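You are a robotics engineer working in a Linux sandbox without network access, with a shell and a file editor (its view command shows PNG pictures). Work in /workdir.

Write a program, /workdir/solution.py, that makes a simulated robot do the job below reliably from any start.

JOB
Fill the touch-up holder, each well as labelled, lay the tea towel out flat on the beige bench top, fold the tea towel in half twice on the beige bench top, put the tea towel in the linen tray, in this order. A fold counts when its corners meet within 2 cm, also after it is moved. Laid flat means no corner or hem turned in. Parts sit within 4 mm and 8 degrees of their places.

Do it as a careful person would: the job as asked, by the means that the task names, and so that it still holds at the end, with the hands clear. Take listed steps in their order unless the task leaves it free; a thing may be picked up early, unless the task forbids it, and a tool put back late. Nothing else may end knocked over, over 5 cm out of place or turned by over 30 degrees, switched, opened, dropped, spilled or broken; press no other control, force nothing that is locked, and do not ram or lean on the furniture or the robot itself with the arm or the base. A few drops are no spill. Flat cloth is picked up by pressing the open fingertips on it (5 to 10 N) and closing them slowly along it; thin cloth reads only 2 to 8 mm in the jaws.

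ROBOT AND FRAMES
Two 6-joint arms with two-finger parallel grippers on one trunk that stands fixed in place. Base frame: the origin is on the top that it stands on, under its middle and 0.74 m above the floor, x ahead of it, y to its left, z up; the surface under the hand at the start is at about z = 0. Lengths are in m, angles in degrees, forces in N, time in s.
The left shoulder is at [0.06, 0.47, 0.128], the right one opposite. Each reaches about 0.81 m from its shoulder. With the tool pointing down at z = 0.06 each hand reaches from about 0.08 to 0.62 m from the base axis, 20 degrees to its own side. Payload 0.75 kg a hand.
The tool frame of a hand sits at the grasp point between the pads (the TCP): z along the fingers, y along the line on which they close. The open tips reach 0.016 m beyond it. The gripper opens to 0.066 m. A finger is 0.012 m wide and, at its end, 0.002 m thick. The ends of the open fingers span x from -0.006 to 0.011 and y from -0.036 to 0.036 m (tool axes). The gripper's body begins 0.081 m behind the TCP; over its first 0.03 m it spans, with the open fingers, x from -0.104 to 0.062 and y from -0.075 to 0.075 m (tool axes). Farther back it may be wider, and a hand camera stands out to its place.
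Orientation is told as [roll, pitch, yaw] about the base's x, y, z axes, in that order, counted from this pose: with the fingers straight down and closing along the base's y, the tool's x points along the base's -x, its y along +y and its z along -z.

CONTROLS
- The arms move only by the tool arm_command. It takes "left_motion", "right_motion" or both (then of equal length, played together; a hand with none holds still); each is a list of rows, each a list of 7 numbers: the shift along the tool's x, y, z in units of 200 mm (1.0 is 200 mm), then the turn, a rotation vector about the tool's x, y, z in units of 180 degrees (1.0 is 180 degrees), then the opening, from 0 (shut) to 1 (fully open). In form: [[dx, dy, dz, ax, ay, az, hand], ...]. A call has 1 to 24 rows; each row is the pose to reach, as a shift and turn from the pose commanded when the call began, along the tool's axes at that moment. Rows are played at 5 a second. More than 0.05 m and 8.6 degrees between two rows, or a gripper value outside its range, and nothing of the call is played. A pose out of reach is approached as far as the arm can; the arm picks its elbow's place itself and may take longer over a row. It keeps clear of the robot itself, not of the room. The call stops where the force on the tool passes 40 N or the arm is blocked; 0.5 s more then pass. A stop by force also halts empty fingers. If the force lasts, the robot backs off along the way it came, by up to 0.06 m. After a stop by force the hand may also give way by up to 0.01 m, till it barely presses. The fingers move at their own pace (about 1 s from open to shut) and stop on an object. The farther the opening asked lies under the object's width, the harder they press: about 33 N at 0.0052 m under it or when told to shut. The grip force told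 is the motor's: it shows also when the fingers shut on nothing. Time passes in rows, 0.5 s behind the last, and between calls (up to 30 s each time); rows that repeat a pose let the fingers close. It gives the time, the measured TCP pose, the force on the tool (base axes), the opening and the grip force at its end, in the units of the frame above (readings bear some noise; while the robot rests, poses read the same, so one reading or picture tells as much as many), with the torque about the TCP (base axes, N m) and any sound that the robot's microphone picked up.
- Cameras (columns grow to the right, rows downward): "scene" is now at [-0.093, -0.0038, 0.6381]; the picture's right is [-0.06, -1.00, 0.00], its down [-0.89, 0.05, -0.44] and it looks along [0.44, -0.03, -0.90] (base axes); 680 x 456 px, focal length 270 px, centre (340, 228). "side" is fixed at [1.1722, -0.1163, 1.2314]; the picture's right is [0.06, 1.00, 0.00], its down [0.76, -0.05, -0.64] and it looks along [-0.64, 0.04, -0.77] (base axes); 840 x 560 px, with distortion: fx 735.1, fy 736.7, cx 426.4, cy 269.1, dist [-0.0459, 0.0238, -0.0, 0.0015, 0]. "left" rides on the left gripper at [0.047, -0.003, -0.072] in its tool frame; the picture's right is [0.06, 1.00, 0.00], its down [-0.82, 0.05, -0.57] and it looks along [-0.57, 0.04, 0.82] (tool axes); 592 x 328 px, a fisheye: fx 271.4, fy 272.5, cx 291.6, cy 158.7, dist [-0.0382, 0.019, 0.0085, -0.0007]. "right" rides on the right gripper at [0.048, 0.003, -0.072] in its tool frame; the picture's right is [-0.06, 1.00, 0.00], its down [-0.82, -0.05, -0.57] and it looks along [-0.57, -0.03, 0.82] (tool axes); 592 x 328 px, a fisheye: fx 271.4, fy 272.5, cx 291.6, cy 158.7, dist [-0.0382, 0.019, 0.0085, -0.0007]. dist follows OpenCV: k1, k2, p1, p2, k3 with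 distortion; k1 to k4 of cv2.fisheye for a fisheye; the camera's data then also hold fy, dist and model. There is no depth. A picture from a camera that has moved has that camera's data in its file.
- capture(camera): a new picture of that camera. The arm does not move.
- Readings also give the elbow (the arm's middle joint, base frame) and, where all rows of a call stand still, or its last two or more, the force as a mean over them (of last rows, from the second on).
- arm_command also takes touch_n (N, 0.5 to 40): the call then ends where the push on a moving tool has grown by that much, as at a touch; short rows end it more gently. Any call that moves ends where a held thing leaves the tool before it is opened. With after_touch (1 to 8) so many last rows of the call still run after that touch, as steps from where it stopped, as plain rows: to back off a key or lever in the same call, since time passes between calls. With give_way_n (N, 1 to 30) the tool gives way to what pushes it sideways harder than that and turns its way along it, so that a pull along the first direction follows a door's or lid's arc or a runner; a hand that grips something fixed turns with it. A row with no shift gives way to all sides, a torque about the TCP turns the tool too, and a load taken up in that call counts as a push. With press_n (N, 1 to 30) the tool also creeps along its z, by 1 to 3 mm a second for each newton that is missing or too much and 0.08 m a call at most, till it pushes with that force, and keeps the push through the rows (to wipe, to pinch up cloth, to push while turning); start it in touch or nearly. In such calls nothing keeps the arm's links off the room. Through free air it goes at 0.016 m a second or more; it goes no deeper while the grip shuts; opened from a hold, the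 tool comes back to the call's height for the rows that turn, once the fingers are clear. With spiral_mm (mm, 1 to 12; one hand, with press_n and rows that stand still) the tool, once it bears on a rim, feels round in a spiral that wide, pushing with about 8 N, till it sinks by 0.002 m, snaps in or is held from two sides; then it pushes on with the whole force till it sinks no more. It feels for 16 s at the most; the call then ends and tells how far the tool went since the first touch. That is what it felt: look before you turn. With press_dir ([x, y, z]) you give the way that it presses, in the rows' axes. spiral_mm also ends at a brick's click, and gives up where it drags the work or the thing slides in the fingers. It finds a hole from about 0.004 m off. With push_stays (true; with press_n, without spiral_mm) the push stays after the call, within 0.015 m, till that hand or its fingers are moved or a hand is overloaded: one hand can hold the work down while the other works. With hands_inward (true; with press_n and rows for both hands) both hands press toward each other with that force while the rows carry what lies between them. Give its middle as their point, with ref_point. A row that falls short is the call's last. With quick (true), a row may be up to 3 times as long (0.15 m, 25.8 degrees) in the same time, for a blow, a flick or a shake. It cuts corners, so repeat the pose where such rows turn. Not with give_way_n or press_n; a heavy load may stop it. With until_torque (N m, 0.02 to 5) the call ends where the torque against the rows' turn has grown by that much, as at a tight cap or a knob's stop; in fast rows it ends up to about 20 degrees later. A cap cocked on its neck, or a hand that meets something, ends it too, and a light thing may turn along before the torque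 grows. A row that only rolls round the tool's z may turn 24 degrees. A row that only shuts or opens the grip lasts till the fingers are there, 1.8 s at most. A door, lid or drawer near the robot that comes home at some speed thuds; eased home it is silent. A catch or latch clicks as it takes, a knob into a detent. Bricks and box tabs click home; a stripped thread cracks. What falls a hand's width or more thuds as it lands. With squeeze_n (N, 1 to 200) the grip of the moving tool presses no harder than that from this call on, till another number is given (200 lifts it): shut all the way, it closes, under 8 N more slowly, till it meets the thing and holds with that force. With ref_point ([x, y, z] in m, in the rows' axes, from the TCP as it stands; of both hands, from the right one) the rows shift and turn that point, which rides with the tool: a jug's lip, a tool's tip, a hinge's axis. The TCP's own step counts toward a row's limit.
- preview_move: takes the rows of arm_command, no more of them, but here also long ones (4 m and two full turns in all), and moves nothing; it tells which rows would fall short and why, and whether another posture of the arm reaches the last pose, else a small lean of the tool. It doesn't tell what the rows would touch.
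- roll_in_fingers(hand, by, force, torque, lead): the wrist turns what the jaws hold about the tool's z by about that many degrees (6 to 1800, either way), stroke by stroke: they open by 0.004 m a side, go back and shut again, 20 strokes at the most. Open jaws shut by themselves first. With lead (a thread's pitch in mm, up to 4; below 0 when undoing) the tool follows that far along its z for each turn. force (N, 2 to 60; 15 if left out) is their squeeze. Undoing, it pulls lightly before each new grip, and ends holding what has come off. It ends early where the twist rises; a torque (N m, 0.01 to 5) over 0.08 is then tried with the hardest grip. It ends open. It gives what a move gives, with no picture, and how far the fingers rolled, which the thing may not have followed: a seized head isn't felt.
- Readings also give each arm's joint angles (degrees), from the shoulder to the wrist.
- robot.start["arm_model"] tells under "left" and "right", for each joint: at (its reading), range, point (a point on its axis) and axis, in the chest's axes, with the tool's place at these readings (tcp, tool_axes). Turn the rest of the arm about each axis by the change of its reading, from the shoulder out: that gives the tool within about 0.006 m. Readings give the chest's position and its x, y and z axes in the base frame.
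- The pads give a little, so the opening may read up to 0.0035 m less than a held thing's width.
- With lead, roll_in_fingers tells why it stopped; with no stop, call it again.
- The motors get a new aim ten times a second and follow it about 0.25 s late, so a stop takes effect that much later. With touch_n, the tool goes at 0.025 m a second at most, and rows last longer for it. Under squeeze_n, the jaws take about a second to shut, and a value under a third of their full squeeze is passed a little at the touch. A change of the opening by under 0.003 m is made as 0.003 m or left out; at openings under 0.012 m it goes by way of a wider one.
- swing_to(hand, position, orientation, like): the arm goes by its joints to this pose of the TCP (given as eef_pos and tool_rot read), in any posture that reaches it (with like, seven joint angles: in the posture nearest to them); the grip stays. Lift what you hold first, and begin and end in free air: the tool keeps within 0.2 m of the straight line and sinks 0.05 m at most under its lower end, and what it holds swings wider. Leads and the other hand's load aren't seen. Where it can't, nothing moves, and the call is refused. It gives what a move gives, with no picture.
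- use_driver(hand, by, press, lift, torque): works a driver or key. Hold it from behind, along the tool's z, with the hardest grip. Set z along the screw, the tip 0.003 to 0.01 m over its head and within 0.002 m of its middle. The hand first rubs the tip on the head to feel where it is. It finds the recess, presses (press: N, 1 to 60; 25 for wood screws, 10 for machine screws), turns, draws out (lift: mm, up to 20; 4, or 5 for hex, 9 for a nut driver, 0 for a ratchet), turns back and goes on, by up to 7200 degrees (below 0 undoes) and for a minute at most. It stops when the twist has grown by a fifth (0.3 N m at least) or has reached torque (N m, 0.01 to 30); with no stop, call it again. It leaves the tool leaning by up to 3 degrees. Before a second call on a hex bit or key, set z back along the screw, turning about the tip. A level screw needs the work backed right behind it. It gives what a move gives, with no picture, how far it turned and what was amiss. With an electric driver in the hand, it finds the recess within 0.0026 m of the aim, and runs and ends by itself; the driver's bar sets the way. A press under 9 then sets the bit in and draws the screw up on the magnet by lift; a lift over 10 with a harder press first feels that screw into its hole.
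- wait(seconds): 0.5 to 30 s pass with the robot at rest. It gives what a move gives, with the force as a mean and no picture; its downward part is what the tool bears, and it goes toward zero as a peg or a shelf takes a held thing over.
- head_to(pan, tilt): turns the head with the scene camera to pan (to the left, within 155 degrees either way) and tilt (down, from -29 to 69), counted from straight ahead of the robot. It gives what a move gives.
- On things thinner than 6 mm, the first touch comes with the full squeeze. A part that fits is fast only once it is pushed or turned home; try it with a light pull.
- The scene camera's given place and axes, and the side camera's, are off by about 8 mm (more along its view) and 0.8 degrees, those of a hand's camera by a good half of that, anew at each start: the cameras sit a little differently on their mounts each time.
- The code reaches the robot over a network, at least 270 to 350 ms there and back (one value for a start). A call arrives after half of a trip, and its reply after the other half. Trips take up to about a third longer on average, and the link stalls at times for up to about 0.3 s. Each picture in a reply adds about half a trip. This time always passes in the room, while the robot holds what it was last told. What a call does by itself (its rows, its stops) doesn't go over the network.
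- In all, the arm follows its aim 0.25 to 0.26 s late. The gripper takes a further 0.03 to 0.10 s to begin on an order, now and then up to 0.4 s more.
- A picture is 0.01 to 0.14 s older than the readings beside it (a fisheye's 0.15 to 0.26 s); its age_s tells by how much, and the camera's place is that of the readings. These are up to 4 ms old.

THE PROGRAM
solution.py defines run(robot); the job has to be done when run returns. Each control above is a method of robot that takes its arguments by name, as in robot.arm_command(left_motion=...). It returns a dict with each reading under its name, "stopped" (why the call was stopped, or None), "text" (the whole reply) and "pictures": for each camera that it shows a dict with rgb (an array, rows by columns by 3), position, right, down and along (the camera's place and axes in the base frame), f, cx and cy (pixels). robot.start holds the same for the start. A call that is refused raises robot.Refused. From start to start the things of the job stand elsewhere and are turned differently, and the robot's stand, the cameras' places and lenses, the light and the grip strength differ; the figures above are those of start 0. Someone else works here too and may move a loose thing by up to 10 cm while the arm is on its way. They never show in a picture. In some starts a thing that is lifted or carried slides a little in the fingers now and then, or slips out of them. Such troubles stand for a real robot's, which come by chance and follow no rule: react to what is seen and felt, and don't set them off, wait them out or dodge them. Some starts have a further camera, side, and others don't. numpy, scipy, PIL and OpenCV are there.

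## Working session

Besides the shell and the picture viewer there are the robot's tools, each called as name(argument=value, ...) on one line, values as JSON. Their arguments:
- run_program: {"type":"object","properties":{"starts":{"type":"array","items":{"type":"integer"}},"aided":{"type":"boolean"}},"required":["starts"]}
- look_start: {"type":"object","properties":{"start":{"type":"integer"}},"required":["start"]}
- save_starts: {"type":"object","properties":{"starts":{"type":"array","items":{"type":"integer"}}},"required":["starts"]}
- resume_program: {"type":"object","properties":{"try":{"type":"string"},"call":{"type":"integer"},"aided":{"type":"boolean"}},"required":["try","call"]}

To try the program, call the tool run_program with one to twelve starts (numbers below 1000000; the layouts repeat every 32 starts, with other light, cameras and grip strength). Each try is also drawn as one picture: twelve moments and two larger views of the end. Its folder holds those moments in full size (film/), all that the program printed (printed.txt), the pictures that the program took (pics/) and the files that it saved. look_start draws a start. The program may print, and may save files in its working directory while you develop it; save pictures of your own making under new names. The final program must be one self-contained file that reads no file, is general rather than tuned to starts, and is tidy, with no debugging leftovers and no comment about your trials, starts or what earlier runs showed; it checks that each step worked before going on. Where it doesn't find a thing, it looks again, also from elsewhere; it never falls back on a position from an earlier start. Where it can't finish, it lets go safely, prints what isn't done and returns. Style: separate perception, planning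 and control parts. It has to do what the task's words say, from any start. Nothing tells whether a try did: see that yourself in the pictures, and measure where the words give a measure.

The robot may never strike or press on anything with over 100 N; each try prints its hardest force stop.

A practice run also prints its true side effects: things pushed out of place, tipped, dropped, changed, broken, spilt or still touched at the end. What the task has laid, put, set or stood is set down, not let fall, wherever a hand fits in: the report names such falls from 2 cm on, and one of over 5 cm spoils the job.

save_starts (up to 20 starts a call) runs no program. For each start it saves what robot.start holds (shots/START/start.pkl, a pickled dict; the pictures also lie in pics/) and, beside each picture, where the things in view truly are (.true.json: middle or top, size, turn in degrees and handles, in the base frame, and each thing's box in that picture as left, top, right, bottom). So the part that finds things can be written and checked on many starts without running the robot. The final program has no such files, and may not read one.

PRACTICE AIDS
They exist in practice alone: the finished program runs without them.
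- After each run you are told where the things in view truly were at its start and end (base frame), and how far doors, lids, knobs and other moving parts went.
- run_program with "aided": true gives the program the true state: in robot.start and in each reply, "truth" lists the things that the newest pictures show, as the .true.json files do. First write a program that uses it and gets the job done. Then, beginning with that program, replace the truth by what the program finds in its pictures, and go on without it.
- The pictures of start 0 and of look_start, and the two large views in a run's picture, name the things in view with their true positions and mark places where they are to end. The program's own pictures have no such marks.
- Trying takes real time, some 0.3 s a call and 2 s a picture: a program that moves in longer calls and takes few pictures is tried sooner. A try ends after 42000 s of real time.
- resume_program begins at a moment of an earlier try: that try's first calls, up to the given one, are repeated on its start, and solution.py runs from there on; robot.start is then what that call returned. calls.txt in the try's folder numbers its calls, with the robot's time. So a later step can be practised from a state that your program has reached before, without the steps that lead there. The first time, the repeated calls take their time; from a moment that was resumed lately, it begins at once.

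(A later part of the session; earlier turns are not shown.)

```bash
cd /workdir && wc -l src/*.py && cat src/52_towel.py
```

```text
    33 src/00_head.py
   253 src/10_geometry.py
   228 src/20_see_base.py
   153 src/21_see_holder.py
   235 src/22_see_containers.py
   251 src/23_see_towel.py
   197 src/30_plan.py
   334 src/31_plan_towel.py
   194 src/40_control.py
   218 src/41_control_cloth.py
    91 src/50_setup.py
   329 src/51_fill.py
   535 src/52_towel.py
  3051 total


# ======================================================================================
# The job: keeping the towel and the tray in sight
# ======================================================================================

STRIP_SIZE = np.array([0.440, 0.146])
PACKET_SIZE = np.array([0.220, 0.152])
FOLD_PRESS = 7
LEFTWARD, FORWARD = np.array([0.0, 1.0]), np.array([1.0, 0.0])
def corners(): return np.array(DEV.get('truth', {}).get('tea towel', {}).get('own_corners', np.zeros((4, 3))))  # dev
def tell(name):  # dev
    if 'truth' not in DEV or 'tea towel' not in DEV['truth']: return log(name)  # dev
    c = corners(); D = length(c[:, None] - c) * 1000; t = DEV['truth']['tea towel']  # dev
    log(name, 'TRUE', (c * 1000).round().astype(int).tolist(), '01 %.0f 32 %.0f 03 %.0f 12 %.0f 02 %.0f 13 %.0f' % (D[0, 1], D[3, 2], D[0, 3], D[1, 2], D[0, 2], D[1, 3]), 'open', t['lies_open'], 'top', t['top_z'])  # dev
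def off(p): c = corners(); i = length(c[:, :2] - p[:2]).argmin(); return 'corner %d off %s z %.0f' % (i, ((p[:2] - c[i, :2]) * 1000).round(), c[i, 2] * 1000)  # dev
def side_shot(rig, name):  # dev
    if 'truth' not in DEV or DEV.get('noside'): return  # dev
    try: show(name + '_side', rig.capture('side').rgb[60:500, 130:680])  # dev
    except Trouble: DEV['noside'] = True; rig.capture('scene')  # dev
    tell(name)  # dev


class Watch:
    """Takes the pictures in which the towel and the tray are found."""

    BENCH = Chart((0.0, -0.72), (0.66, 0.52), 0.002)

    def __init__(self, rig, stock, hands):
        self.rig, self.stock, self.hands = rig, stock, hands
        self.tray_error = np.zeros(3)

    def without_holder(self, view):
        block(view, holder_parts(self.stock.holder), margin=4)
        self.stock.hide_seated(view)
        return view

    def survey(self):
        """The towel from the head camera, after noting where the holder and the tray now are."""
        for pan in (0.0, -12.0, 12.0):
            if pan:
                self.rig.call("head_to", pan=pan, tilt=HEAD_TILT_DEGREES)
            view = self.rig.overview(bare_bench=False)
            self.stock.survey(view)
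            self.note_tray(view)
            cloth = Cloth(self.without_holder(view), self.BENCH)
            if self.hands.room and cloth.area > 0.01:
                return cloth
        raise Trouble("the towel or the tray was not found")

    def note_tray(self, view):
        tray = find_tray(view, self.stock.bench)
        if tray is not None:
            self.set_tray(moved(tray, -self.tray_error))

    def set_tray(self, tray):
        self.hands.room = Room(self.stock.arms, self.stock.holder, tray)

    def measure_tray(self, arm):
        """Finds the tray with a hand's camera, which is more exact than the head's."""
        rough = self.hands.room.tray
        view = self.view_from(arm, at(rough.p, TRAY_HEIGHT), heading(rough.R[:, 1]), 0.36)
        tray = find_tray(view, self.stock.bench, rough.p[:2], 0.03)
        if tray is not None:
            log('  tray by hand', ((tray.p - rough.p) * 1000).round(), 'true', DEV.get('truth', {}).get('tray', {}).get('top'), tray.p)  # dev
            self.tray_error = self.tray_error + rough.p - tray.p
            self.set_tray(tray)

    def from_head(self):
        return Cloth(self.without_holder(self.rig.overview(bare_bench=False)), self.BENCH)

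    def view_from(self, arm, point, yaw, distance):
        """A picture of a point from above, with the hand at a yaw or half a turn from it."""
        pose = plan_look(arm.kinematics, self.hands.room, point, yaw, distance)
        if pose is None:
            raise Trouble(f"the {arm.side} hand cannot get a view")
        self.hands.go_to(arm, pose, FULL_GAP)
        return self.view_here(arm)

    def view_here(self, arm):
        return self.without_holder(self.rig.look(arm, bare_bench=False))

    def tip_closely(self, arm, tip, yaw):
        """A tip of the towel as a hand's camera shows it."""
        view = self.view_from(arm, at(tip.p, 0.0), yaw, 0.2)
        cloth = Cloth(view, Chart.around(tip.p, 0.1, 0.001))
        seen = cloth.tip_near(tip.p, -tip.inward, 0.035)
        show('tip_' + arm.side, draw_cloth(cloth, [seen] if seen else [], marks=[tip.p] + list(corners())))  # dev
        if seen is None or seen.angle > 2.9:
            raise Trouble("the towel's corner is not where it was")
        log('  tip', arm.side, seen.p, 'angle %.0f' % np.degrees(seen.angle), off(seen.p), 'head', off(tip.p))  # dev
        return seen

    def drape_from(self, arm, top, height, aside):
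        self.hands.go_to(arm, level_pose(arm.kinematics, at(top, height), 0.15, aside, dip=0.14), FULL_GAP)
        drape = Drape(self.view_here(arm), top)
        if not len(drape.rays):
            raise Trouble("the hanging towel does not show")
        return drape

    def lowest_corner(self, arm, top):
        """Where the towel that hangs under a point ends, as a hand's camera shows it from just below; or None."""
        height = 0.22
        for _ in range(4):
            first = self.drape_from(arm, top, height, -0.05)
            rise = first.height() - first.eye[2] - 0.02
            log('   drape eye', first.eye, 'height %.3f true %.3f' % (first.height(), corners()[:, 2].min()))  # dev
            if abs(rise) < 0.028:
                break
            height = np.clip(height + rise, 0.19, 0.52)
        corner = lowest_point(first, self.drape_from(arm, top, height, 0.05))
        log('  LOWEST', corner, 'top', top, 'true', (min(corners() - corner, key=length) * 1000).round(), 'heights', corners()[:, 2])  # dev
        return corner if length((corner - top)[:2]) < 0.13 and 0.15 < top[2] - corner[2] < 0.54 else None

    def corners_of(self, slab):
        """The corners of the open towel, in the slab's order, each as the hand on that side sees it."""
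        tips = {}
        for arm, end in zip(self.rig.arms, (1, -1)):
            inward = -end * slab.along
            view = self.view_from(arm, at(slab.place(end, 0) + 0.05 * inward, 0.0), heading(inward), 0.25)
            for side in (1, -1):
                place = slab.place(end, side)
                cloth = Cloth(view, Chart.around(place, 0.1, 0.001))
                tip = cloth.corner_near(place, unit(inward - side * left_of(slab.along)))
                if tip is None:
                    raise Trouble("a corner of the towel is not where it was")
                tips[end, side] = tip
                show('corner%d%d' % (end, side), draw_cloth(cloth, [tip], marks=corners())); log('  corner', end, side, off(tip.p), 'angle %.0f' % np.degrees(tip.angle))  # dev
        return [tips[shares] for shares in CORNER_SHARES]

    def from_above(self, arm, slab, distance, z):
        """A folded piece in one picture of a hand's camera."""
        view = self.view_from(arm, at(slab.centre, z), heading(left_of(slab.along)), distance)
        dump('above', dict(view=view_state(view), colour=view.colour.astype(np.float16), z=z, slab=tuple(slab), truth=corners()))  # dev
        return Cloth(view, Chart.around(slab.centre, slab.size[0] / 2 + 0.05, 0.001), z)

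    def line_at(self, arm, place, inward):
        """Where the plaid's white line nearest to a place meets the hem under a hovering hand, or None."""
        cloth = Cloth(self.view_here(arm), Chart.around(place, 0.08, 0.0005))
        found = cloth.line_at_hem(place, inward)
        show('line_' + arm.side, draw_cloth(cloth, marks=[place] + ([] if found is None else [found])))  # dev
        log('  line', arm.side, None if found is None else (np.array([(found - place) @ left_of(inward), (found - place) @ inward]) * 1000).round(1))  # dev
        if cloth.distance_to(np.array([place + 0.02 * inward]))[0] > 0.005:
            raise Trouble("the towel is not where it was")
        return found if found is not None and length(found - place) < 0.02 else None

    def fold_line(self, ends):
        """The ends of a fold's line, set square to the weave by the white line that runs a little beside it."""
        inward = unit(ends[::-1] - ends)
        found = [self.line_at(*each) for each in zip(self.rig.arms, ends, inward)]
        if any(end is None for end in found):
            return ends
        aside = left_of(inward[0])
        return found + np.clip((ends - found).mean(axis=0) @ aside, -PLAID_OFFSET, PLAID_OFFSET) * aside


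# ======================================================================================
# The job: laying the towel flat
# ======================================================================================

Pinch = namedtuple("Pinch", "inset gap press")


class Spreading:
    """Opens the crumpled towel and lays it out by a long hem."""

    EAR_PINCHES = [Pinch(0.030, 0.050, 7), Pinch(0.036, 0.058, 8), Pinch(0.042, 0.064, 9)]
    CORNER_PINCHES = [Pinch(0.035, 0.050, 6), Pinch(0.039, 0.058, 7.5), Pinch(0.044, 0.064, 9)]
    DRAG_X = 0.25

    def __init__(self, rig, hands, watch):
        self.rig, self.hands, self.watch = rig, hands, watch
        self.openings = self.lays = self.last_way = 0

    def advance(self, cloth, hems):
        """Lays the towel out anew by the best of these hems while that still helps, or else opens it up."""
        hems = sorted(filter(self.can_take, hems), key=lambda hem: hem.fault + 0.012 * (hem.way == self.last_way))
        log('  hems', [(round(h.fault, 3), h.way, off(h.left.p), off(h.right.p)) for h in hems])  # dev
        if hems and self.lays < (8 if cloth.area > 0.118 else 3):
            self.lays += 1
            for arm, tip in zip(self.rig.arms, (hems[0].left, hems[0].right)):
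                self.take(arm, tip, exactly=True)
            self.lay_out(hems[0].way)
        else:
            self.lays = 0
            self.open_up(cloth)

    # Taking hold

    def pinch_pose(self, arm, tip, pinch, exactly):
        """Exactly: closing along the corner's middle line, which leaves it flat; else across the tip."""
        across, slack = (tip.inward, 30) if exactly else (left_of(tip.inward), 90)
        spot = at(tip.p + pinch.inset * tip.inward, 0.0)
        return plan_pinch(arm.kinematics, self.hands.room, spot, across, pinch.gap, slack,
                          self.hands.hand(self.rig.other(arm)))

    def can_take(self, hem):
        return all(self.pinch_pose(arm, tip, self.CORNER_PINCHES[0], True)
                   for arm, tip in zip(self.rig.arms, (hem.left, hem.right)))

    def take(self, arm, tip, exactly):
        """Pinches the towel at a tip, deeper and harder at each try."""
        hands = self.hands
        for pinch in self.CORNER_PINCHES if exactly else self.EAR_PINCHES:
            pose = self.pinch_pose(arm, tip, pinch, exactly)
            if pose is not None:
                tip = self.watch.tip_closely(arm, tip, yaw_of(pose.R))
                pose = self.pinch_pose(arm, tip, pinch, exactly)
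            if pose is None:
                raise Trouble("the towel's corner is out of reach")
            hands.go_to(arm, moved(pose, HOVER * UP), pinch.gap)
            hands.touch(arm, pose)
            if exactly:
                hands.level(arm, pinch.press)
            hands.shut([arm], pinch.press)
            hands.rise([arm], 0.03)
            log('  TAKE', arm.side, pinch, 'gap', arm.gap, 'lean %.0f' % np.degrees(np.arccos(-pose.R[2, 2])))  # dev
            if arm.gap > EMPTY_GAP:
                return
        raise Trouble("the towel's corner could not be pinched")

    # Opening up

    def open_up(self, cloth):
        """Passes the hanging towel from hand to hand by its lowest corner, and lays it down by a diagonal."""
        hands = self.hands
        arm, tip = self.first_tip(cloth)
        self.take(arm, tip, exactly=False)
        for diagonal in (0.445, 0.425, 0.41, 0.39, 0.36):
            span = self.take_lowest(arm)
            hands.carry_pair(plan_spread(hands.room, hands.both(), span), speed=0.2, rest=2)
            side_shot(self.rig, 'spread')  # dev
            if span > diagonal:
                return self.lay_diagonal()
            self.drop_end(arm)
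            arm = self.rig.other(arm)
        raise Trouble("no two opposite corners of the towel were found")

    def first_tip(self, cloth):
        """A hand and a tip that sticks out of the heap toward the robot; another one each time."""
        middle = cloth.points.mean(axis=0)
        options = []
        for tip in sorted(cloth.tips(), key=lambda tip: 0.3 * tip.p[0] - length(tip.p - middle)):
            arms = sorted(self.rig.arms, key=lambda arm: length(tip.p - arm.kinematics.shoulder[:2]))
            options += itertools.islice(((arm, tip) for arm in arms
                                         if self.pinch_pose(arm, tip, self.EAR_PINCHES[0], False)), 1)
        if not options:
            raise Trouble("no corner of the towel is within reach")
        self.openings += 1
        return options[(self.openings - 1) // 2 % len(options)]

    def take_lowest(self, holder):
        """Lets the towel hang from one hand and takes its lowest corner with the other; returns the length between."""
        hands, taker = self.hands, self.rig.other(holder)
        hands.carry({holder: plan_hoist(hands.hand(holder))}, speed=0.2)
        for bite in (0.020, 0.026, 0.032):
            corner = self.watch.lowest_corner(taker, holder.tip)
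            hands.check_carried([holder], None)
            side_shot(self.rig, 'hang')  # dev
            if corner is not None and hands.catch(taker, corner, bite):
                side_shot(self.rig, 'caught'); log('  CAUGHT', taker.side, taker.gap, 'span %.3f' % length(holder.tip - taker.pose.p), 'corner in tool', (min(corners() - taker.pose.p, key=length) @ taker.pose.R * 1000).round(), 'holder', (length(corners() - holder.tip) * 1000).round())  # dev
                return length(holder.tip - taker.pose.p)
            log('  MISSED')  # dev
            hands.carry({holder: [tool_at(tip_of(holder.aim), holder.aim.R @ about_z(0.8))]}, speed=0.2)
        raise Trouble("the hanging towel's corner could not be taken")

    def drop_end(self, arm):
        """One of the two raised hands lets go and makes way."""
        self.rig.grip([arm], FULL_GAP, rows=4)
        self.rig.move(arm, moved(arm.aim, at(-0.08 * arm.kinematics.mirror * LEFTWARD, 0.02)), speed=0.1)

    def lay_diagonal(self):
        """Lays the held diagonal down near the robot, with the two free corners beyond it."""
        hands, lane = self.hands, self.hands.room.lane
        hands.carry_pair(pair_routes(hands.both(), [(0.52, lane, 0.31)]), speed=0.15, rest=3)
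        side_shot(self.rig, 'out')  # dev
        hands.lay(dict(zip(self.rig.arms, plan_lay(hands.room, hands.both(), (0.19, lane + 0.04), 0.26))))
        side_shot(self.rig, 'down')  # dev
        hands.let_go(self.rig.arms)

    # Laying out

    def lay_out(self, way):
        """Lifts the held hem till the towel hangs free, and lays it down toward +x (way 1) or -x (way -1)."""
        hands, self.last_way = self.hands, way
        hands.carry_pair(plan_hem_lift(hands.room, hands.both(), way), speed=0.15, rest=2)
        hands.pull_taut(0.005, 0.42, ease=0.006)
        side_shot(self.rig, 'hem')  # dev
        routes = plan_lay(hands.room, hands.both(), (0.475 if way > 0 else 0.14, hands.room.lane), 0.262)
        hands.lay(dict(zip(self.rig.arms, routes)))
        side_shot(self.rig, 'laid')  # dev
        hands.let_go(self.rig.arms)


# ======================================================================================
# The job: folding the towel and putting it in the tray
# ======================================================================================

class Folding:
    """Folds by lifting the fold's line, so that the two halves hang together, and laying them down."""

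    def __init__(self, rig, hands, watch):
        self.rig, self.hands, self.watch = rig, hands, watch

    def plan(self, fold, *ends):
        return plan_fold([arm.kinematics for arm in self.rig.arms], self.hands.room, fold, np.array(ends))

    def smooth_hem(self, hem):
        """Draws a long hem taut between two fingertips, which takes the creases out of its corners."""
        routes = [plan_stroke(arm.kinematics, self.hands.room, tip, unit(tip.p - other.p))
                  for arm, tip, other in zip(self.rig.arms, (hem.left, hem.right), (hem.right, hem.left))]
        if all(routes):
            self.hands.slide(dict(zip(self.rig.arms, routes)), 4)
        tell('smoothed')  # dev

    def pinch_line(self, fold, plan):
        """Pinches both ends of a fold's line at once, so that the halves slide up to it squarely."""
        hands, arms = self.hands, self.rig.arms
        for arm, pose in zip(arms, plan.pinches):
            hands.go_to(arm, moved(pose, HOVER * UP), fold.gap)
        found = self.watch.fold_line(plan.ends)
        c = corners()[:, :2]; log('  true ends', [min([(((c[i] + c[j]) / 2 - e) * 1000).round(1) for i, j in [(0, 1), (3, 2), (0, 3), (1, 2)]], key=length) for e in found])  # dev
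        for arm, pose, shift in zip(arms, plan.pinches, at(found - plan.ends, 0.0)):
            hands.touch_exactly(arm, moved(pose, shift))
            hands.level(arm, FOLD_PRESS)
        hands.shut(arms, FOLD_PRESS)
        pinched = {arm: arm.pose for arm in arms}
        log('  SHUT', [arm.gap for arm in arms]); side_shot(self.rig, 'pinched')  # dev
        hands.rise(arms, HOVER)
        log('  gaps', [arm.gap for arm in arms], [arm.tip[2] for arm in arms])  # dev
        for arm, least_gap in zip(arms[::-1], fold.least_gaps[::-1]):
            if arm.gap < least_gap:
                self.pinch_again(arm, pinched[arm], least_gap)
        return pinched

    def pinch_again(self, arm, pose, least_gap):
        """Takes the ridge that the other hand holds up, deeper at each try."""
        hands = self.hands
        for gap, press in ((0.034, 3), (0.046, 6), (0.058, 9)):
            self.rig.grip([arm], gap, rows=2)
            hands.touch(arm, pose)
            if press > 3:
                hands.level(arm, press)
            hands.shut([arm], press)
            hands.rise([arm], HOVER)
            log('  AGAIN', arm.side, gap, press, arm.gap); side_shot(self.rig, 'again')  # dev
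            if arm.gap > least_gap:
                return
        raise Trouble("the fold's line was not pinched")

    def fold(self, fold, plan):
        hands, arms = self.hands, self.rig.arms
        pinched = self.pinch_line(fold, plan)
        middle = np.mean([tip_of(pose)[:2] for pose in pinched.values()], axis=0)
        base = Pose(at(middle, plan.base.p[2]), plan.base.R)
        holds = {arm: relative(base, pose) for arm, pose in pinched.items()}
        hands.carry({arm: [compose(frame, hold) for frame in plan.lift] for arm, hold in holds.items()}, 0.1, rest=3)
        hands.pull_taut(0.003, length(plan.ends[0] - plan.ends[1]) + 0.01)
        side_shot(self.rig, 'fold_hang'); log('   tips', [a.tip for a in arms], 'from left tip', (length(corners() - arms[0].tip) * 1000).round())  # dev
        holds = {arm: relative(plan.lift[-1], arm.aim) for arm in arms}
        hands.lay({arm: [compose(frame, hold) for frame in plan.lay] for arm, hold in holds.items()})
        side_shot(self.rig, 'fold_down')  # dev
        for arm in arms:
            hands.slip_off(arm, 0.03 * at(unit((arm.tip - self.rig.other(arm).tip)[:2]), 0.0))

    def turn_strip(self, slab):
        """Slides the once-folded towel to where the second fold is made."""
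        now, goal = slab.facing(LEFTWARD - FORWARD).pose(), place_for_second_fold(self.hands.room)
        contacts = {self.rig.left: np.array([0.15, 0.03]), self.rig.right: np.array([-0.16, -0.03])}
        self.hands.slide({arm: plan_slide(arm.kinematics, now, goal, contact) for arm, contact in contacts.items()}, 2)

    def inspect_strip(self, rough):
        """The once-folded towel's outline if its halves lie on each other, or else None."""
        cloth = self.watch.from_above(self.rig.left, rough, 0.28, 0.005)
        if cloth.area < 0.02:
            return None
        slab = cloth.slab().facing(FORWARD)
        show('strip', draw_cloth(cloth, slab=slab, marks=corners())); tell('strip'); log('  size', (slab.size * 1000).round(), 'shortfall %.0f' % (slab.shortfall * 1000), 'turn %.1f' % np.degrees(wrap(heading(slab.along), np.pi)), slab.centre)  # dev
        if DEV.get('lenient'): return slab  # dev
        return slab if (np.abs(slab.size - STRIP_SIZE) < 0.012).all() else None

    def inspect_packet(self, rough, z):
        """The twice-folded towel's outline if its layers lie on each other, or else None."""
        cloth = self.watch.from_above(self.rig.right, rough, 0.30, z + 0.008)
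        if cloth.area < 0.01:
            return None
        slab = cloth.slab().facing(FORWARD)
        show('packet', draw_cloth(cloth, slab=slab, marks=corners())); tell('packet'); log('  size', (slab.size * 1000).round(), 'shortfall %.0f' % (slab.shortfall * 1000), 'turn %.1f' % np.degrees(heading(slab.along)), slab.centre)  # dev
        if DEV.get('lenient'): return slab  # dev
        return slab if (np.abs(slab.size - PACKET_SIZE) < 0.02).all() else None

    def put_in_tray(self, slab):
        """Scoops the packet up by its fold and lays it in the tray, or first slides it to where that can be done."""
        hands, arm = self.hands, self.rig.right
        outward = -slab.along
        scoop = plan_scoop(arm.kinematics, hands.room, slab.place(-1, 0) + 0.005 * left_of(slab.along), outward)
        if scoop is None:
            goal = flat_pose((0.27 + PACKET_SIZE[0] / 2, hands.room.lane - 0.06), heading(slab.along))
            hands.slide({arm: plan_slide(arm.kinematics, slab.pose(), goal, np.zeros(2))}, 3)
            return
        self.watch.measure_tray(arm)
        hands.scoop(arm, scoop)
        log('  scooped', arm.gap)  # dev
        if arm.gap < 0.003:
            hands.slip_off(arm)
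            raise Trouble("the folded towel was not taken by all its layers")
        hold = hands.hand(arm)._replace(pose=arm.pose)
        hands.carry({arm: in_steps([arm.aim] + plan_carry(hold, hands.room.tray, outward)[0])}, 0.1, rest=3)
        side_shot(self.rig, 'carry')  # dev
        self.watch.note_tray(self.rig.overview(bare_bench=False))
        _, beyond, lay = plan_carry(hold, hands.room.tray, outward)
        hands.carry({arm: in_steps([arm.aim, beyond])}, 0.12, rest=4)
        hands.lay({arm: lay})
        side_shot(self.rig, 'in_tray')  # dev
        hands.slip_off(arm)


# ======================================================================================
# The job as a whole
# ======================================================================================

TOWEL_STEPS = ["laying the towel flat and folding it", "folding the towel again", "putting the towel in the tray"]


class TowelJob:
    """Looks how far the towel has got, takes the next step, and starts over if the folds are spoilt."""

    STEPS = 30

    def __init__(self, rig, stock):
        self.rig, self.hands = rig, ClothHands(rig)
        self.watch = Watch(rig, stock, self.hands)
        self.spreading = Spreading(rig, self.hands, self.watch)
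        self.folding = Folding(rig, self.hands, self.watch)
        self.folds = 0

    def run(self):
        for _ in range(self.STEPS):
            if DEV['t'] > DEV.get('cap', 1e9) + 300 * self.folds: raise Trouble('cap')  # dev
            try:
                done = self.step(self.watch.survey())
                self.hands.park(*self.rig.arms)
                if done:
                    return
            except Trouble as trouble:
                log('TROUBLE', trouble); side_shot(self.rig, 'trouble')  # dev
                self.withdraw()
        raise Trouble("no tries are left")

    def undone(self):
        return TOWEL_STEPS[self.folds:]

    def withdraw(self):
        """Lets go of the towel and takes the hands to the sides."""
        if self.hands.room:
            with contextlib.suppress(Trouble):
                self.hands.give_up_hold()
            with contextlib.suppress(Trouble):
                self.hands.park(*self.rig.arms)

    def step(self, cloth):
        """Takes one step; true if the job is found done."""
        slab = cloth.slab()
        show('survey', draw_cloth(cloth, cloth.tips(), slab)); tell('STEP folds %d' % self.folds); log('  head size', (slab.size * 1000).round(), 'shortfall %.0f' % (slab.shortfall * 1000), 'area %.3f' % cloth.area, slab.centre, 'lane %.3f' % self.hands.room.lane)  # dev
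        if (np.abs(slab.size - [TOWEL_SIZE, STRIP_SIZE, PACKET_SIZE][self.folds]) > 0.035).any():
            self.folds = 0
            self.spreading.advance(cloth, long_hems(cloth))
        elif self.folds == 0:
            self.fold_if_flat(cloth, slab)
        elif self.folds == 1:
            self.fold_again(slab)
        else:
            return self.stow(slab)
        return False

    def fold_if_flat(self, cloth, rough):
        if rough.shortfall > 0.045 or abs(rough.along[1]) < 0.9:
            return self.spreading.advance(cloth, long_hems(cloth))
        near_left, near_right, far_right, far_left = tips = self.watch.corners_of(rough.facing(LEFTWARD))
        tell('inspect')  # dev
        if lies_flat(tips) and length(far_left.p - far_right.p) < length(near_left.p - near_right.p) + 0.008:
            self.folding.smooth_hem(hem_between(far_left, far_right, rough.centre))
            near_left, near_right, far_right, far_left = tips = self.watch.corners_of(rough.facing(LEFTWARD))
            tell('inspect')  # dev
        ends = (near_left.p + far_left.p) / 2, (near_right.p + far_right.p) / 2
        plan = self.folding.plan(FIRST_FOLD, *ends) if lies_flat(tips) else None
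        if plan is None:
            self.hands.park(*self.rig.arms)
            self.spreading.advance(cloth, [hem_between(near_left, near_right, rough.centre),
                                           hem_between(far_left, far_right, rough.centre)])
        else:
            self.folding.fold(FIRST_FOLD, plan)
            self.folds = 1

    def fold_again(self, rough):
        if abs(rough.along[0]) < 0.97:
            return self.folding.turn_strip(rough)
        slab = self.folding.inspect_strip(rough)
        plan = slab and self.folding.plan(SECOND_FOLD, slab.place(0, 1), slab.place(0, -1))
        if slab is None:
            self.folds = 0
        elif plan is None:
            self.folding.turn_strip(slab)
        else:
            self.folding.fold(SECOND_FOLD, plan)
            self.folds = 2

    def stow(self, rough):
        in_tray = self.hands.room.in_tray(rough.centre)
        slab = self.folding.inspect_packet(rough, TRAY_FLOOR * in_tray)
        if slab is None or (in_tray and not self.hands.room.in_tray(slab.corners()).all()):
            self.folds = 0
        elif in_tray:
            return True
        else:
            self.folding.put_in_tray(slab)
        return False


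def run(robot):
    rig, stage = Rig(robot), None
    try:
        stage = Filling(rig, *set_up(rig))
        dump('cal', dict(arms=[(a.kinematics.joint_errors, tuple(a.mount)) for a in rig.arms], head_mount=tuple(rig.head_mount), holder=tuple(stage.stock.holder), bench=stage.stock.bench))  # dev
        stage.run()
        log('FILLED')  # dev
        stage = TowelJob(rig, stage.stock)
        stage.run()
        log('DONE'); side_shot(rig, 'end')  # dev
        print("Done: the holder is filled, and the towel lies folded twice in the tray.")
    except Trouble as trouble:
        if stage:
            stage.withdraw()
        undone = stage.undone() if stage else ["filling the holder"] + TOWEL_STEPS
        print(f"Stopped, as {trouble}. Not done: {', '.join(undone)}.")
```

```bash
cd /workdir && cat src/23_see_towel.py
```

```text
# ======================================================================================
# Perception: the towel and the tray
# ======================================================================================

TOWEL_SIZE = np.array([0.435, 0.295])
PLAID_PITCH = 0.040
PLAID_OFFSET = 0.0045
TRAY_HALF = np.array([0.1485, 0.1185])
TRAY_HEIGHT = 0.030
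TRAY_FLOOR = 0.004
SHARP_CORNER, BLUNT_CORNER = np.radians([100, 120])
CORNER_SHARES = ((1, 1), (-1, 1), (-1, -1), (1, -1))

Tip = namedtuple("Tip", "p inward angle")


class Slab(namedtuple("Slab", "centre along size shortfall")):
    """The rectangle round a piece of cloth; shortfall is the farthest that the cloth stays inside its border."""

    def place(self, along, across):
        """The point at these shares, from -1 to 1, of the half length and the half width."""
        return self.centre + (along * self.size[0] * self.along + across * self.size[1] * left_of(self.along)) / 2

    def corners(self):
        return np.array([self.place(*shares) for shares in CORNER_SHARES])

    def facing(self, way):
        """The same slab with its long axis pointing to the side of a direction."""
        return self._replace(along=self.along * np.copysign(1.0, self.along @ way))

    def pose(self):
        return flat_pose(self.centre, heading(self.along))


class Cloth:
    """The towel in a view, drawn on a level plane as if seen from straight above."""

    def __init__(self, view, chart, z=0.003):
        self.chart = chart
        colours, self.seen = chart.draw(view, view.colour, z)
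        self.colours = colours * self.seen[..., None]
        blue, _ = blue_tint(self.colours)
        near_blue = ndimage.distance_transform_edt(blue < 0.04) * chart.cell < 0.008
        labels, _ = ndimage.label(ndimage.binary_opening((blue > -0.07) & near_blue & self.seen))
        blue_areas = np.bincount(labels[blue > 0.04], minlength=labels.max() + 1) * chart.cell ** 2
        self.mask = ndimage.binary_fill_holes((labels > 0) & (blue_areas[labels] > 0.0006))
        self.points = chart.places[self.mask]
        self.area = len(self.points) * chart.cell ** 2
        DEV['cloth'] = self  # dev

    def tip_near(self, place, outward, reach=0.05):
        """The point of cloth that sticks out most near a place, or None if there is no cloth."""
        radius = 0.035
        points = self.points[length(self.points - place) < reach + radius]
        if (length(points - place) < reach).sum() < 20:
            return None
        for _ in range(4):
            near = points[length(points - place) < reach]
            ahead = near @ outward
            tip = near[ahead > ahead.max() - 0.001].mean(axis=0)
            behind = points[length(points - tip) < radius]
            outward = unit(tip - behind.mean(axis=0))
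        return Tip(tip, -outward, 2 * len(behind) * (self.chart.cell / radius) ** 2)

    def corner_near(self, place, inward):
        """A corner by the sharp edge of its blue, with its angle just behind the tip; None if there is no cloth."""
        cell, depth = self.chart.cell, 0.01
        bridged = ndimage.distance_transform_edt(blue_tint(self.colours)[0] < 0.04) * cell < 0.006
        tight = self.mask & ndimage.binary_fill_holes(ndimage.distance_transform_edt(bridged) * cell > 0.0055)
        points = self.chart.places[tight & (length(self.chart.places - place) < 0.08)]
        if len(points) < 200:
            return None
        behind = points @ inward - (points @ inward).min()
        angle = 2 * np.arctan((behind < depth).sum() * (cell / depth) ** 2)
        return Tip(points[behind < 0.0015].mean(axis=0), inward, angle)

    def tips(self):
        """The corners of the outline."""
        cells = int(0.03 / self.chart.cell)
        disc = (length(np.stack(np.indices((2 * cells + 1,) * 2), axis=-1) - cells) <= cells).astype(np.float32)
        share = cv2.filter2D((self.mask | ~self.seen).astype(np.float32), -1, disc / disc.sum())
        share[~self.mask] = 1.0
        tips = []
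        for place in self.chart.places[(share == ndimage.minimum_filter(share, 2 * cells + 1)) & (share < 0.42)]:
            around = self.points[length(self.points - place) < 0.03].mean(axis=0)
            tip = self.tip_near(place, unit(place - around), 0.02)
            if tip and all(length(tip.p - other.p) > 0.02 for other in tips):
                tips.append(tip)
        return tips

    def distance_to(self, places):
        """How far places are from the cloth; nil where they are hidden."""
        return self.chart.read(ndimage.distance_transform_edt(self.seen & ~self.mask) * self.chart.cell, places)

    def slab(self):
        centre, size, degrees = cv2.minAreaRect(self.points.astype(np.float32))
        along = direction(np.radians(degrees + 90 * (size[1] > size[0])))
        slab = Slab(np.array(centre), along, np.sort(size)[::-1], 0.0)
        corners = slab.corners()
        border = np.linspace(corners, np.roll(corners, 1, axis=0), 40)
        return slab._replace(shortfall=self.distance_to(border).max())

    def redness(self):
        """Where the plaid's white lines are."""
        return self.colours[..., 0] / np.maximum(self.colours[..., 2], 1.0)

    def weave_along(self, way, region):
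        """From -1 to 1, how well the plaid in a region of the chart runs along and across a direction."""
        inner = region & ndimage.binary_erosion(self.mask, iterations=int(0.006 / self.chart.cell))
        slopes = np.stack(np.gradient(ndimage.gaussian_filter(self.redness, 0.7)), axis=-1)[inner]
        return length(slopes) @ np.cos(4 * (heading(slopes.T) - heading(way))) / max(length(slopes).sum(), 1e-6)

    def line_at_hem(self, place, inward):
        """Where the plaid's white line that runs inward from near a place meets the hem; None if none shows."""
        offsets = np.arange(-PLAID_PITCH / 2, PLAID_PITCH / 2, 0.0005)
        depths = np.arange(0.008, 0.07, 0.002)
        inner = ndimage.binary_erosion(self.mask, iterations=int(0.003 / self.chart.cell))
        best = (0.12, None, None)
        for slant in np.radians(np.arange(-8, 9, 2)):
            way = direction(heading(inward) + slant)
            places = place + offsets[:, None, None] * left_of(way) + depths[:, None] * way
            valid = self.chart.read(inner, places) > 0.99
            count = valid.sum(axis=1)
            profile = (self.chart.read(self.redness, places) * valid).sum(axis=1) / np.maximum(count, 1)
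            if (count > 8).mean() > 0.6:
                rise = ndimage.gaussian_filter1d(np.where(count > 8, profile - np.median(profile[count > 8]), 0.0), 4)
                if rise.max() > best[0]:
                    best = (rise.max(), place + offsets[rise.argmax()] * left_of(way), way)
        _, start, way = best
        if start is None:
            return None
        line = start + np.arange(-0.03, 0.03, 0.0005)[:, None] * way
        covered = self.chart.read(self.mask, line) > 0.5
        return line[covered.argmax()] if covered.any() and not covered[0] else None


Hem = namedtuple("Hem", "fault left right way")


def hem_between(left, right, middle, fault=0.0):
    """A long hem; way is 1 if it lies beyond the cloth's middle, and -1 if it lies before it."""
    blunt = sum(abs(tip.angle - SHARP_CORNER) for tip in (left, right))
    fault += max(TOWEL_SIZE[0] - length(left.p - right.p), 0.0) + 0.03 * blunt
    return Hem(fault, left, right, int(np.copysign(1, (middle - right.p) @ left_of(left.p - right.p))))


def long_hems(cloth):
    """The pairs of tips that look like the ends of a long hem which lies uppermost."""
    hems = []
    for left, right in itertools.combinations(sorted(cloth.tips(), key=lambda tip: -tip.p[1]), 2):
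        span, hem = length(left.p - right.p), unit(left.p - right.p)
        if 0.34 < span < TOWEL_SIZE[0] + 0.025 and hem[1] > 0.45 and cloth.area > 0.06:
            inside = (cloth.chart.places - right.p) @ left_of(hem)
            inside *= np.sign(inside[cloth.mask].mean())
            outside = (inside[cloth.mask] < -0.025).mean()
            weave = cloth.weave_along(hem, (inside > 0.0) & (inside < 0.06))
            log('   hem? span %.3f outside %.2f weave %.2f' % (span, outside, weave), off(left.p), off(right.p))  # dev
            if outside < 0.2 and weave > 0.15:
                hems.append(hem_between(left, right, cloth.points.mean(axis=0), 0.1 * outside - 0.15 * weave))
    return hems


def lies_flat(tips):
    """Whether these four corners are sharp and as far apart as the towel is long and wide."""
    places = np.array([tip.p for tip in tips])
    short = np.tile(TOWEL_SIZE, 2) - length(places - np.roll(places, -1, axis=0))
    log('  short', (short * 1000).round(), 'angles', np.degrees([c.angle for c in tips]).round())  # dev
    return (np.abs(short) < [0.026, 0.020] * 2).all() and max(tip.angle for tip in tips) < BLUNT_CORNER


class Drape:
    """The towel in a level view, as it hangs under a point."""

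    def __init__(self, view, top):
        self.eye, self.top = view.pose.p, top
        around = view.outline_of(top + np.vstack([ring(0.08, 0.0), ring(0.16, -0.15), ring(0.16, -0.55)]))
        blue = ndimage.gaussian_filter(blue_tint(view.colour)[0], 1.0)
        blue[around <= view.blocked] = -1.0
        labels, _ = ndimage.label(ndimage.distance_transform_edt(blue < -0.015) < 7)
        mask = (blue > -0.015) & (np.bincount(labels[blue > 0.04], minlength=labels.max() + 1)[labels] > 150)
        self.rays = view.rays(np.argwhere(mask)[:, ::-1])
        im = np.where(view.blocked[..., None] > 0, view.rgb // 2, view.rgb).astype(np.uint8); im[mask ^ ndimage.binary_erosion(mask)] = (255, 0, 0)  # dev
        for c in view.project(corners()): cv2.circle(im, (int(np.clip(c[0], -99, 999)), int(np.clip(c[1], -99, 999))), 3, (255, 0, 255), 1)  # dev
        show('drape', im); dump('drape', dict(view=view_state(view), top=top, truth=corners())); self.im = im  # dev

    def height(self):
        """The height of its lowest point, if that is straight under the top."""
        return self.eye[2] + length((self.top - self.eye)[:2]) * (self.rays[:, 2] / length(self.rays[:, :2])).min()

    def lowest_ray(self, axis):
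        """The ray to where a plane that turns upward about an axis through the eye first meets the cloth."""
        ahead = unit(np.cross(UP, axis))
        angles = np.arctan2(self.rays @ np.cross(axis, ahead), np.abs(self.rays @ ahead))
        near = (angles < angles.min() + 0.02) & (length(self.rays - self.rays[angles.argmin()]) < 0.08)
        return unit(self.rays[near].mean(axis=0))


def lowest_point(first, second):
    """The lowest point of the hanging towel from two drapes seen side by side, and how far they disagree on it."""
    base = second.eye - first.eye
    a, b = first.lowest_ray(unit(base)), second.lowest_ray(unit(base))
    along_a, along_b = np.linalg.lstsq(np.column_stack([a, -b]), base, rcond=None)[0]
    return first.eye + along_a * a, length(along_a * a - along_b * b - base)


def tray_parts(tray):
    sides = np.array([-1, 1])
    return [placed(tray, box(TRAY_HALF[0] * sides, TRAY_HALF[1] * sides, (0.0, TRAY_HEIGHT)))]


def search_tray(view, bench, centre, reach, yaws, cell):
    """The tray's pose within reach of a place, by its pale inside and its bright rim, and how well they show."""
    stamp = Chart.around((0, 0), 0.21, cell)
    chart = Chart.around(centre, reach + 0.21, cell)
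    colours, seen = chart.draw(view, view.colour, TRAY_HEIGHT)
    blue, _ = blue_tint(colours)
    light = np.log(colours.sum(axis=-1) + 30)
    over_bench = view.on_level(view.project(at(chart.places, TRAY_HEIGHT)), 0.0)[..., 0] < bench[0] - 0.01
    seen = ndimage.binary_erosion(seen, iterations=3) & (blue < 0.0)
    pale = np.clip((blue + 0.105) / 0.02, -1, 1) * (seen & over_bench)
    bright = np.clip((light - ndimage.gaussian_filter(light, 0.004 / cell)) / 0.04, -1, 1) * seen
    best = (-np.inf, None)
    for yaw in yaws:
        out = (np.abs(stamp.places @ about_z(yaw)[:2, :2]) - TRAY_HALF).max(axis=-1)
        zones = [(pale, (out < -0.004) & (out > -0.04), 0.25), (pale, (out > 0.004) & (out < 0.035), -0.25),
                 (bright, np.abs(out) <= max(cell / 2, 0.001), 0.5)]
        score = sum(weight * cv2.matchTemplate(feature.astype(np.float32), (zone / zone.sum()).astype(np.float32),
                                               cv2.TM_CCORR) for feature, zone, weight in zones)
        index = np.unravel_index(score.argmax(), score.shape)
        if score[index] > best[0]:
            best = (score[index], flat_pose(chart.low + cell * np.array(index) - stamp.low, yaw))
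    return best[1], best[0]


def find_tray(view, bench, centre=(0.38, -0.46), reach=0.2):
    """The tray's pose, with its long side about along x, or None."""
    rough, _ = search_tray(view, bench, centre, reach, np.radians(np.arange(-24, 25, 4)), 0.004)
    yaws = heading(rough.R[:, 0]) + np.radians(np.arange(-3, 3.1, 1))
    tray, score = search_tray(view, bench, rough.p, 0.016, yaws, 0.002)
    log('  tray', tray.p, '%.1f %.2f' % (np.degrees(heading(tray.R[:, 0])), score))  # dev
    return tray if score > 0.25 else None
def draw_cloth(cloth, tips=(), slab=None, marks=(), size=360):  # dev
    im = np.clip(cloth.colours, 0, 255).astype(np.uint8).copy(); im[cloth.mask ^ ndimage.binary_erosion(cloth.mask)] = (255, 0, 0)  # dev
    P = lambda p: tuple(int(round(x)) for x in ((np.asarray(p)[:2] - cloth.chart.low) / cloth.chart.cell)[::-1])  # dev
    for t in tips: cv2.line(im, P(t.p), P(t.p + 0.03 * t.inward), (0, 255, 0), 1)  # dev
    if slab is not None: cv2.polylines(im, [np.array([P(c) for c in slab.corners()])], True, (255, 255, 0), 1)  # dev
    for m in marks: cv2.circle(im, P(m), 3, (255, 0, 255), 1)  # dev
    return im[::-1, ::-1]  # dev
```

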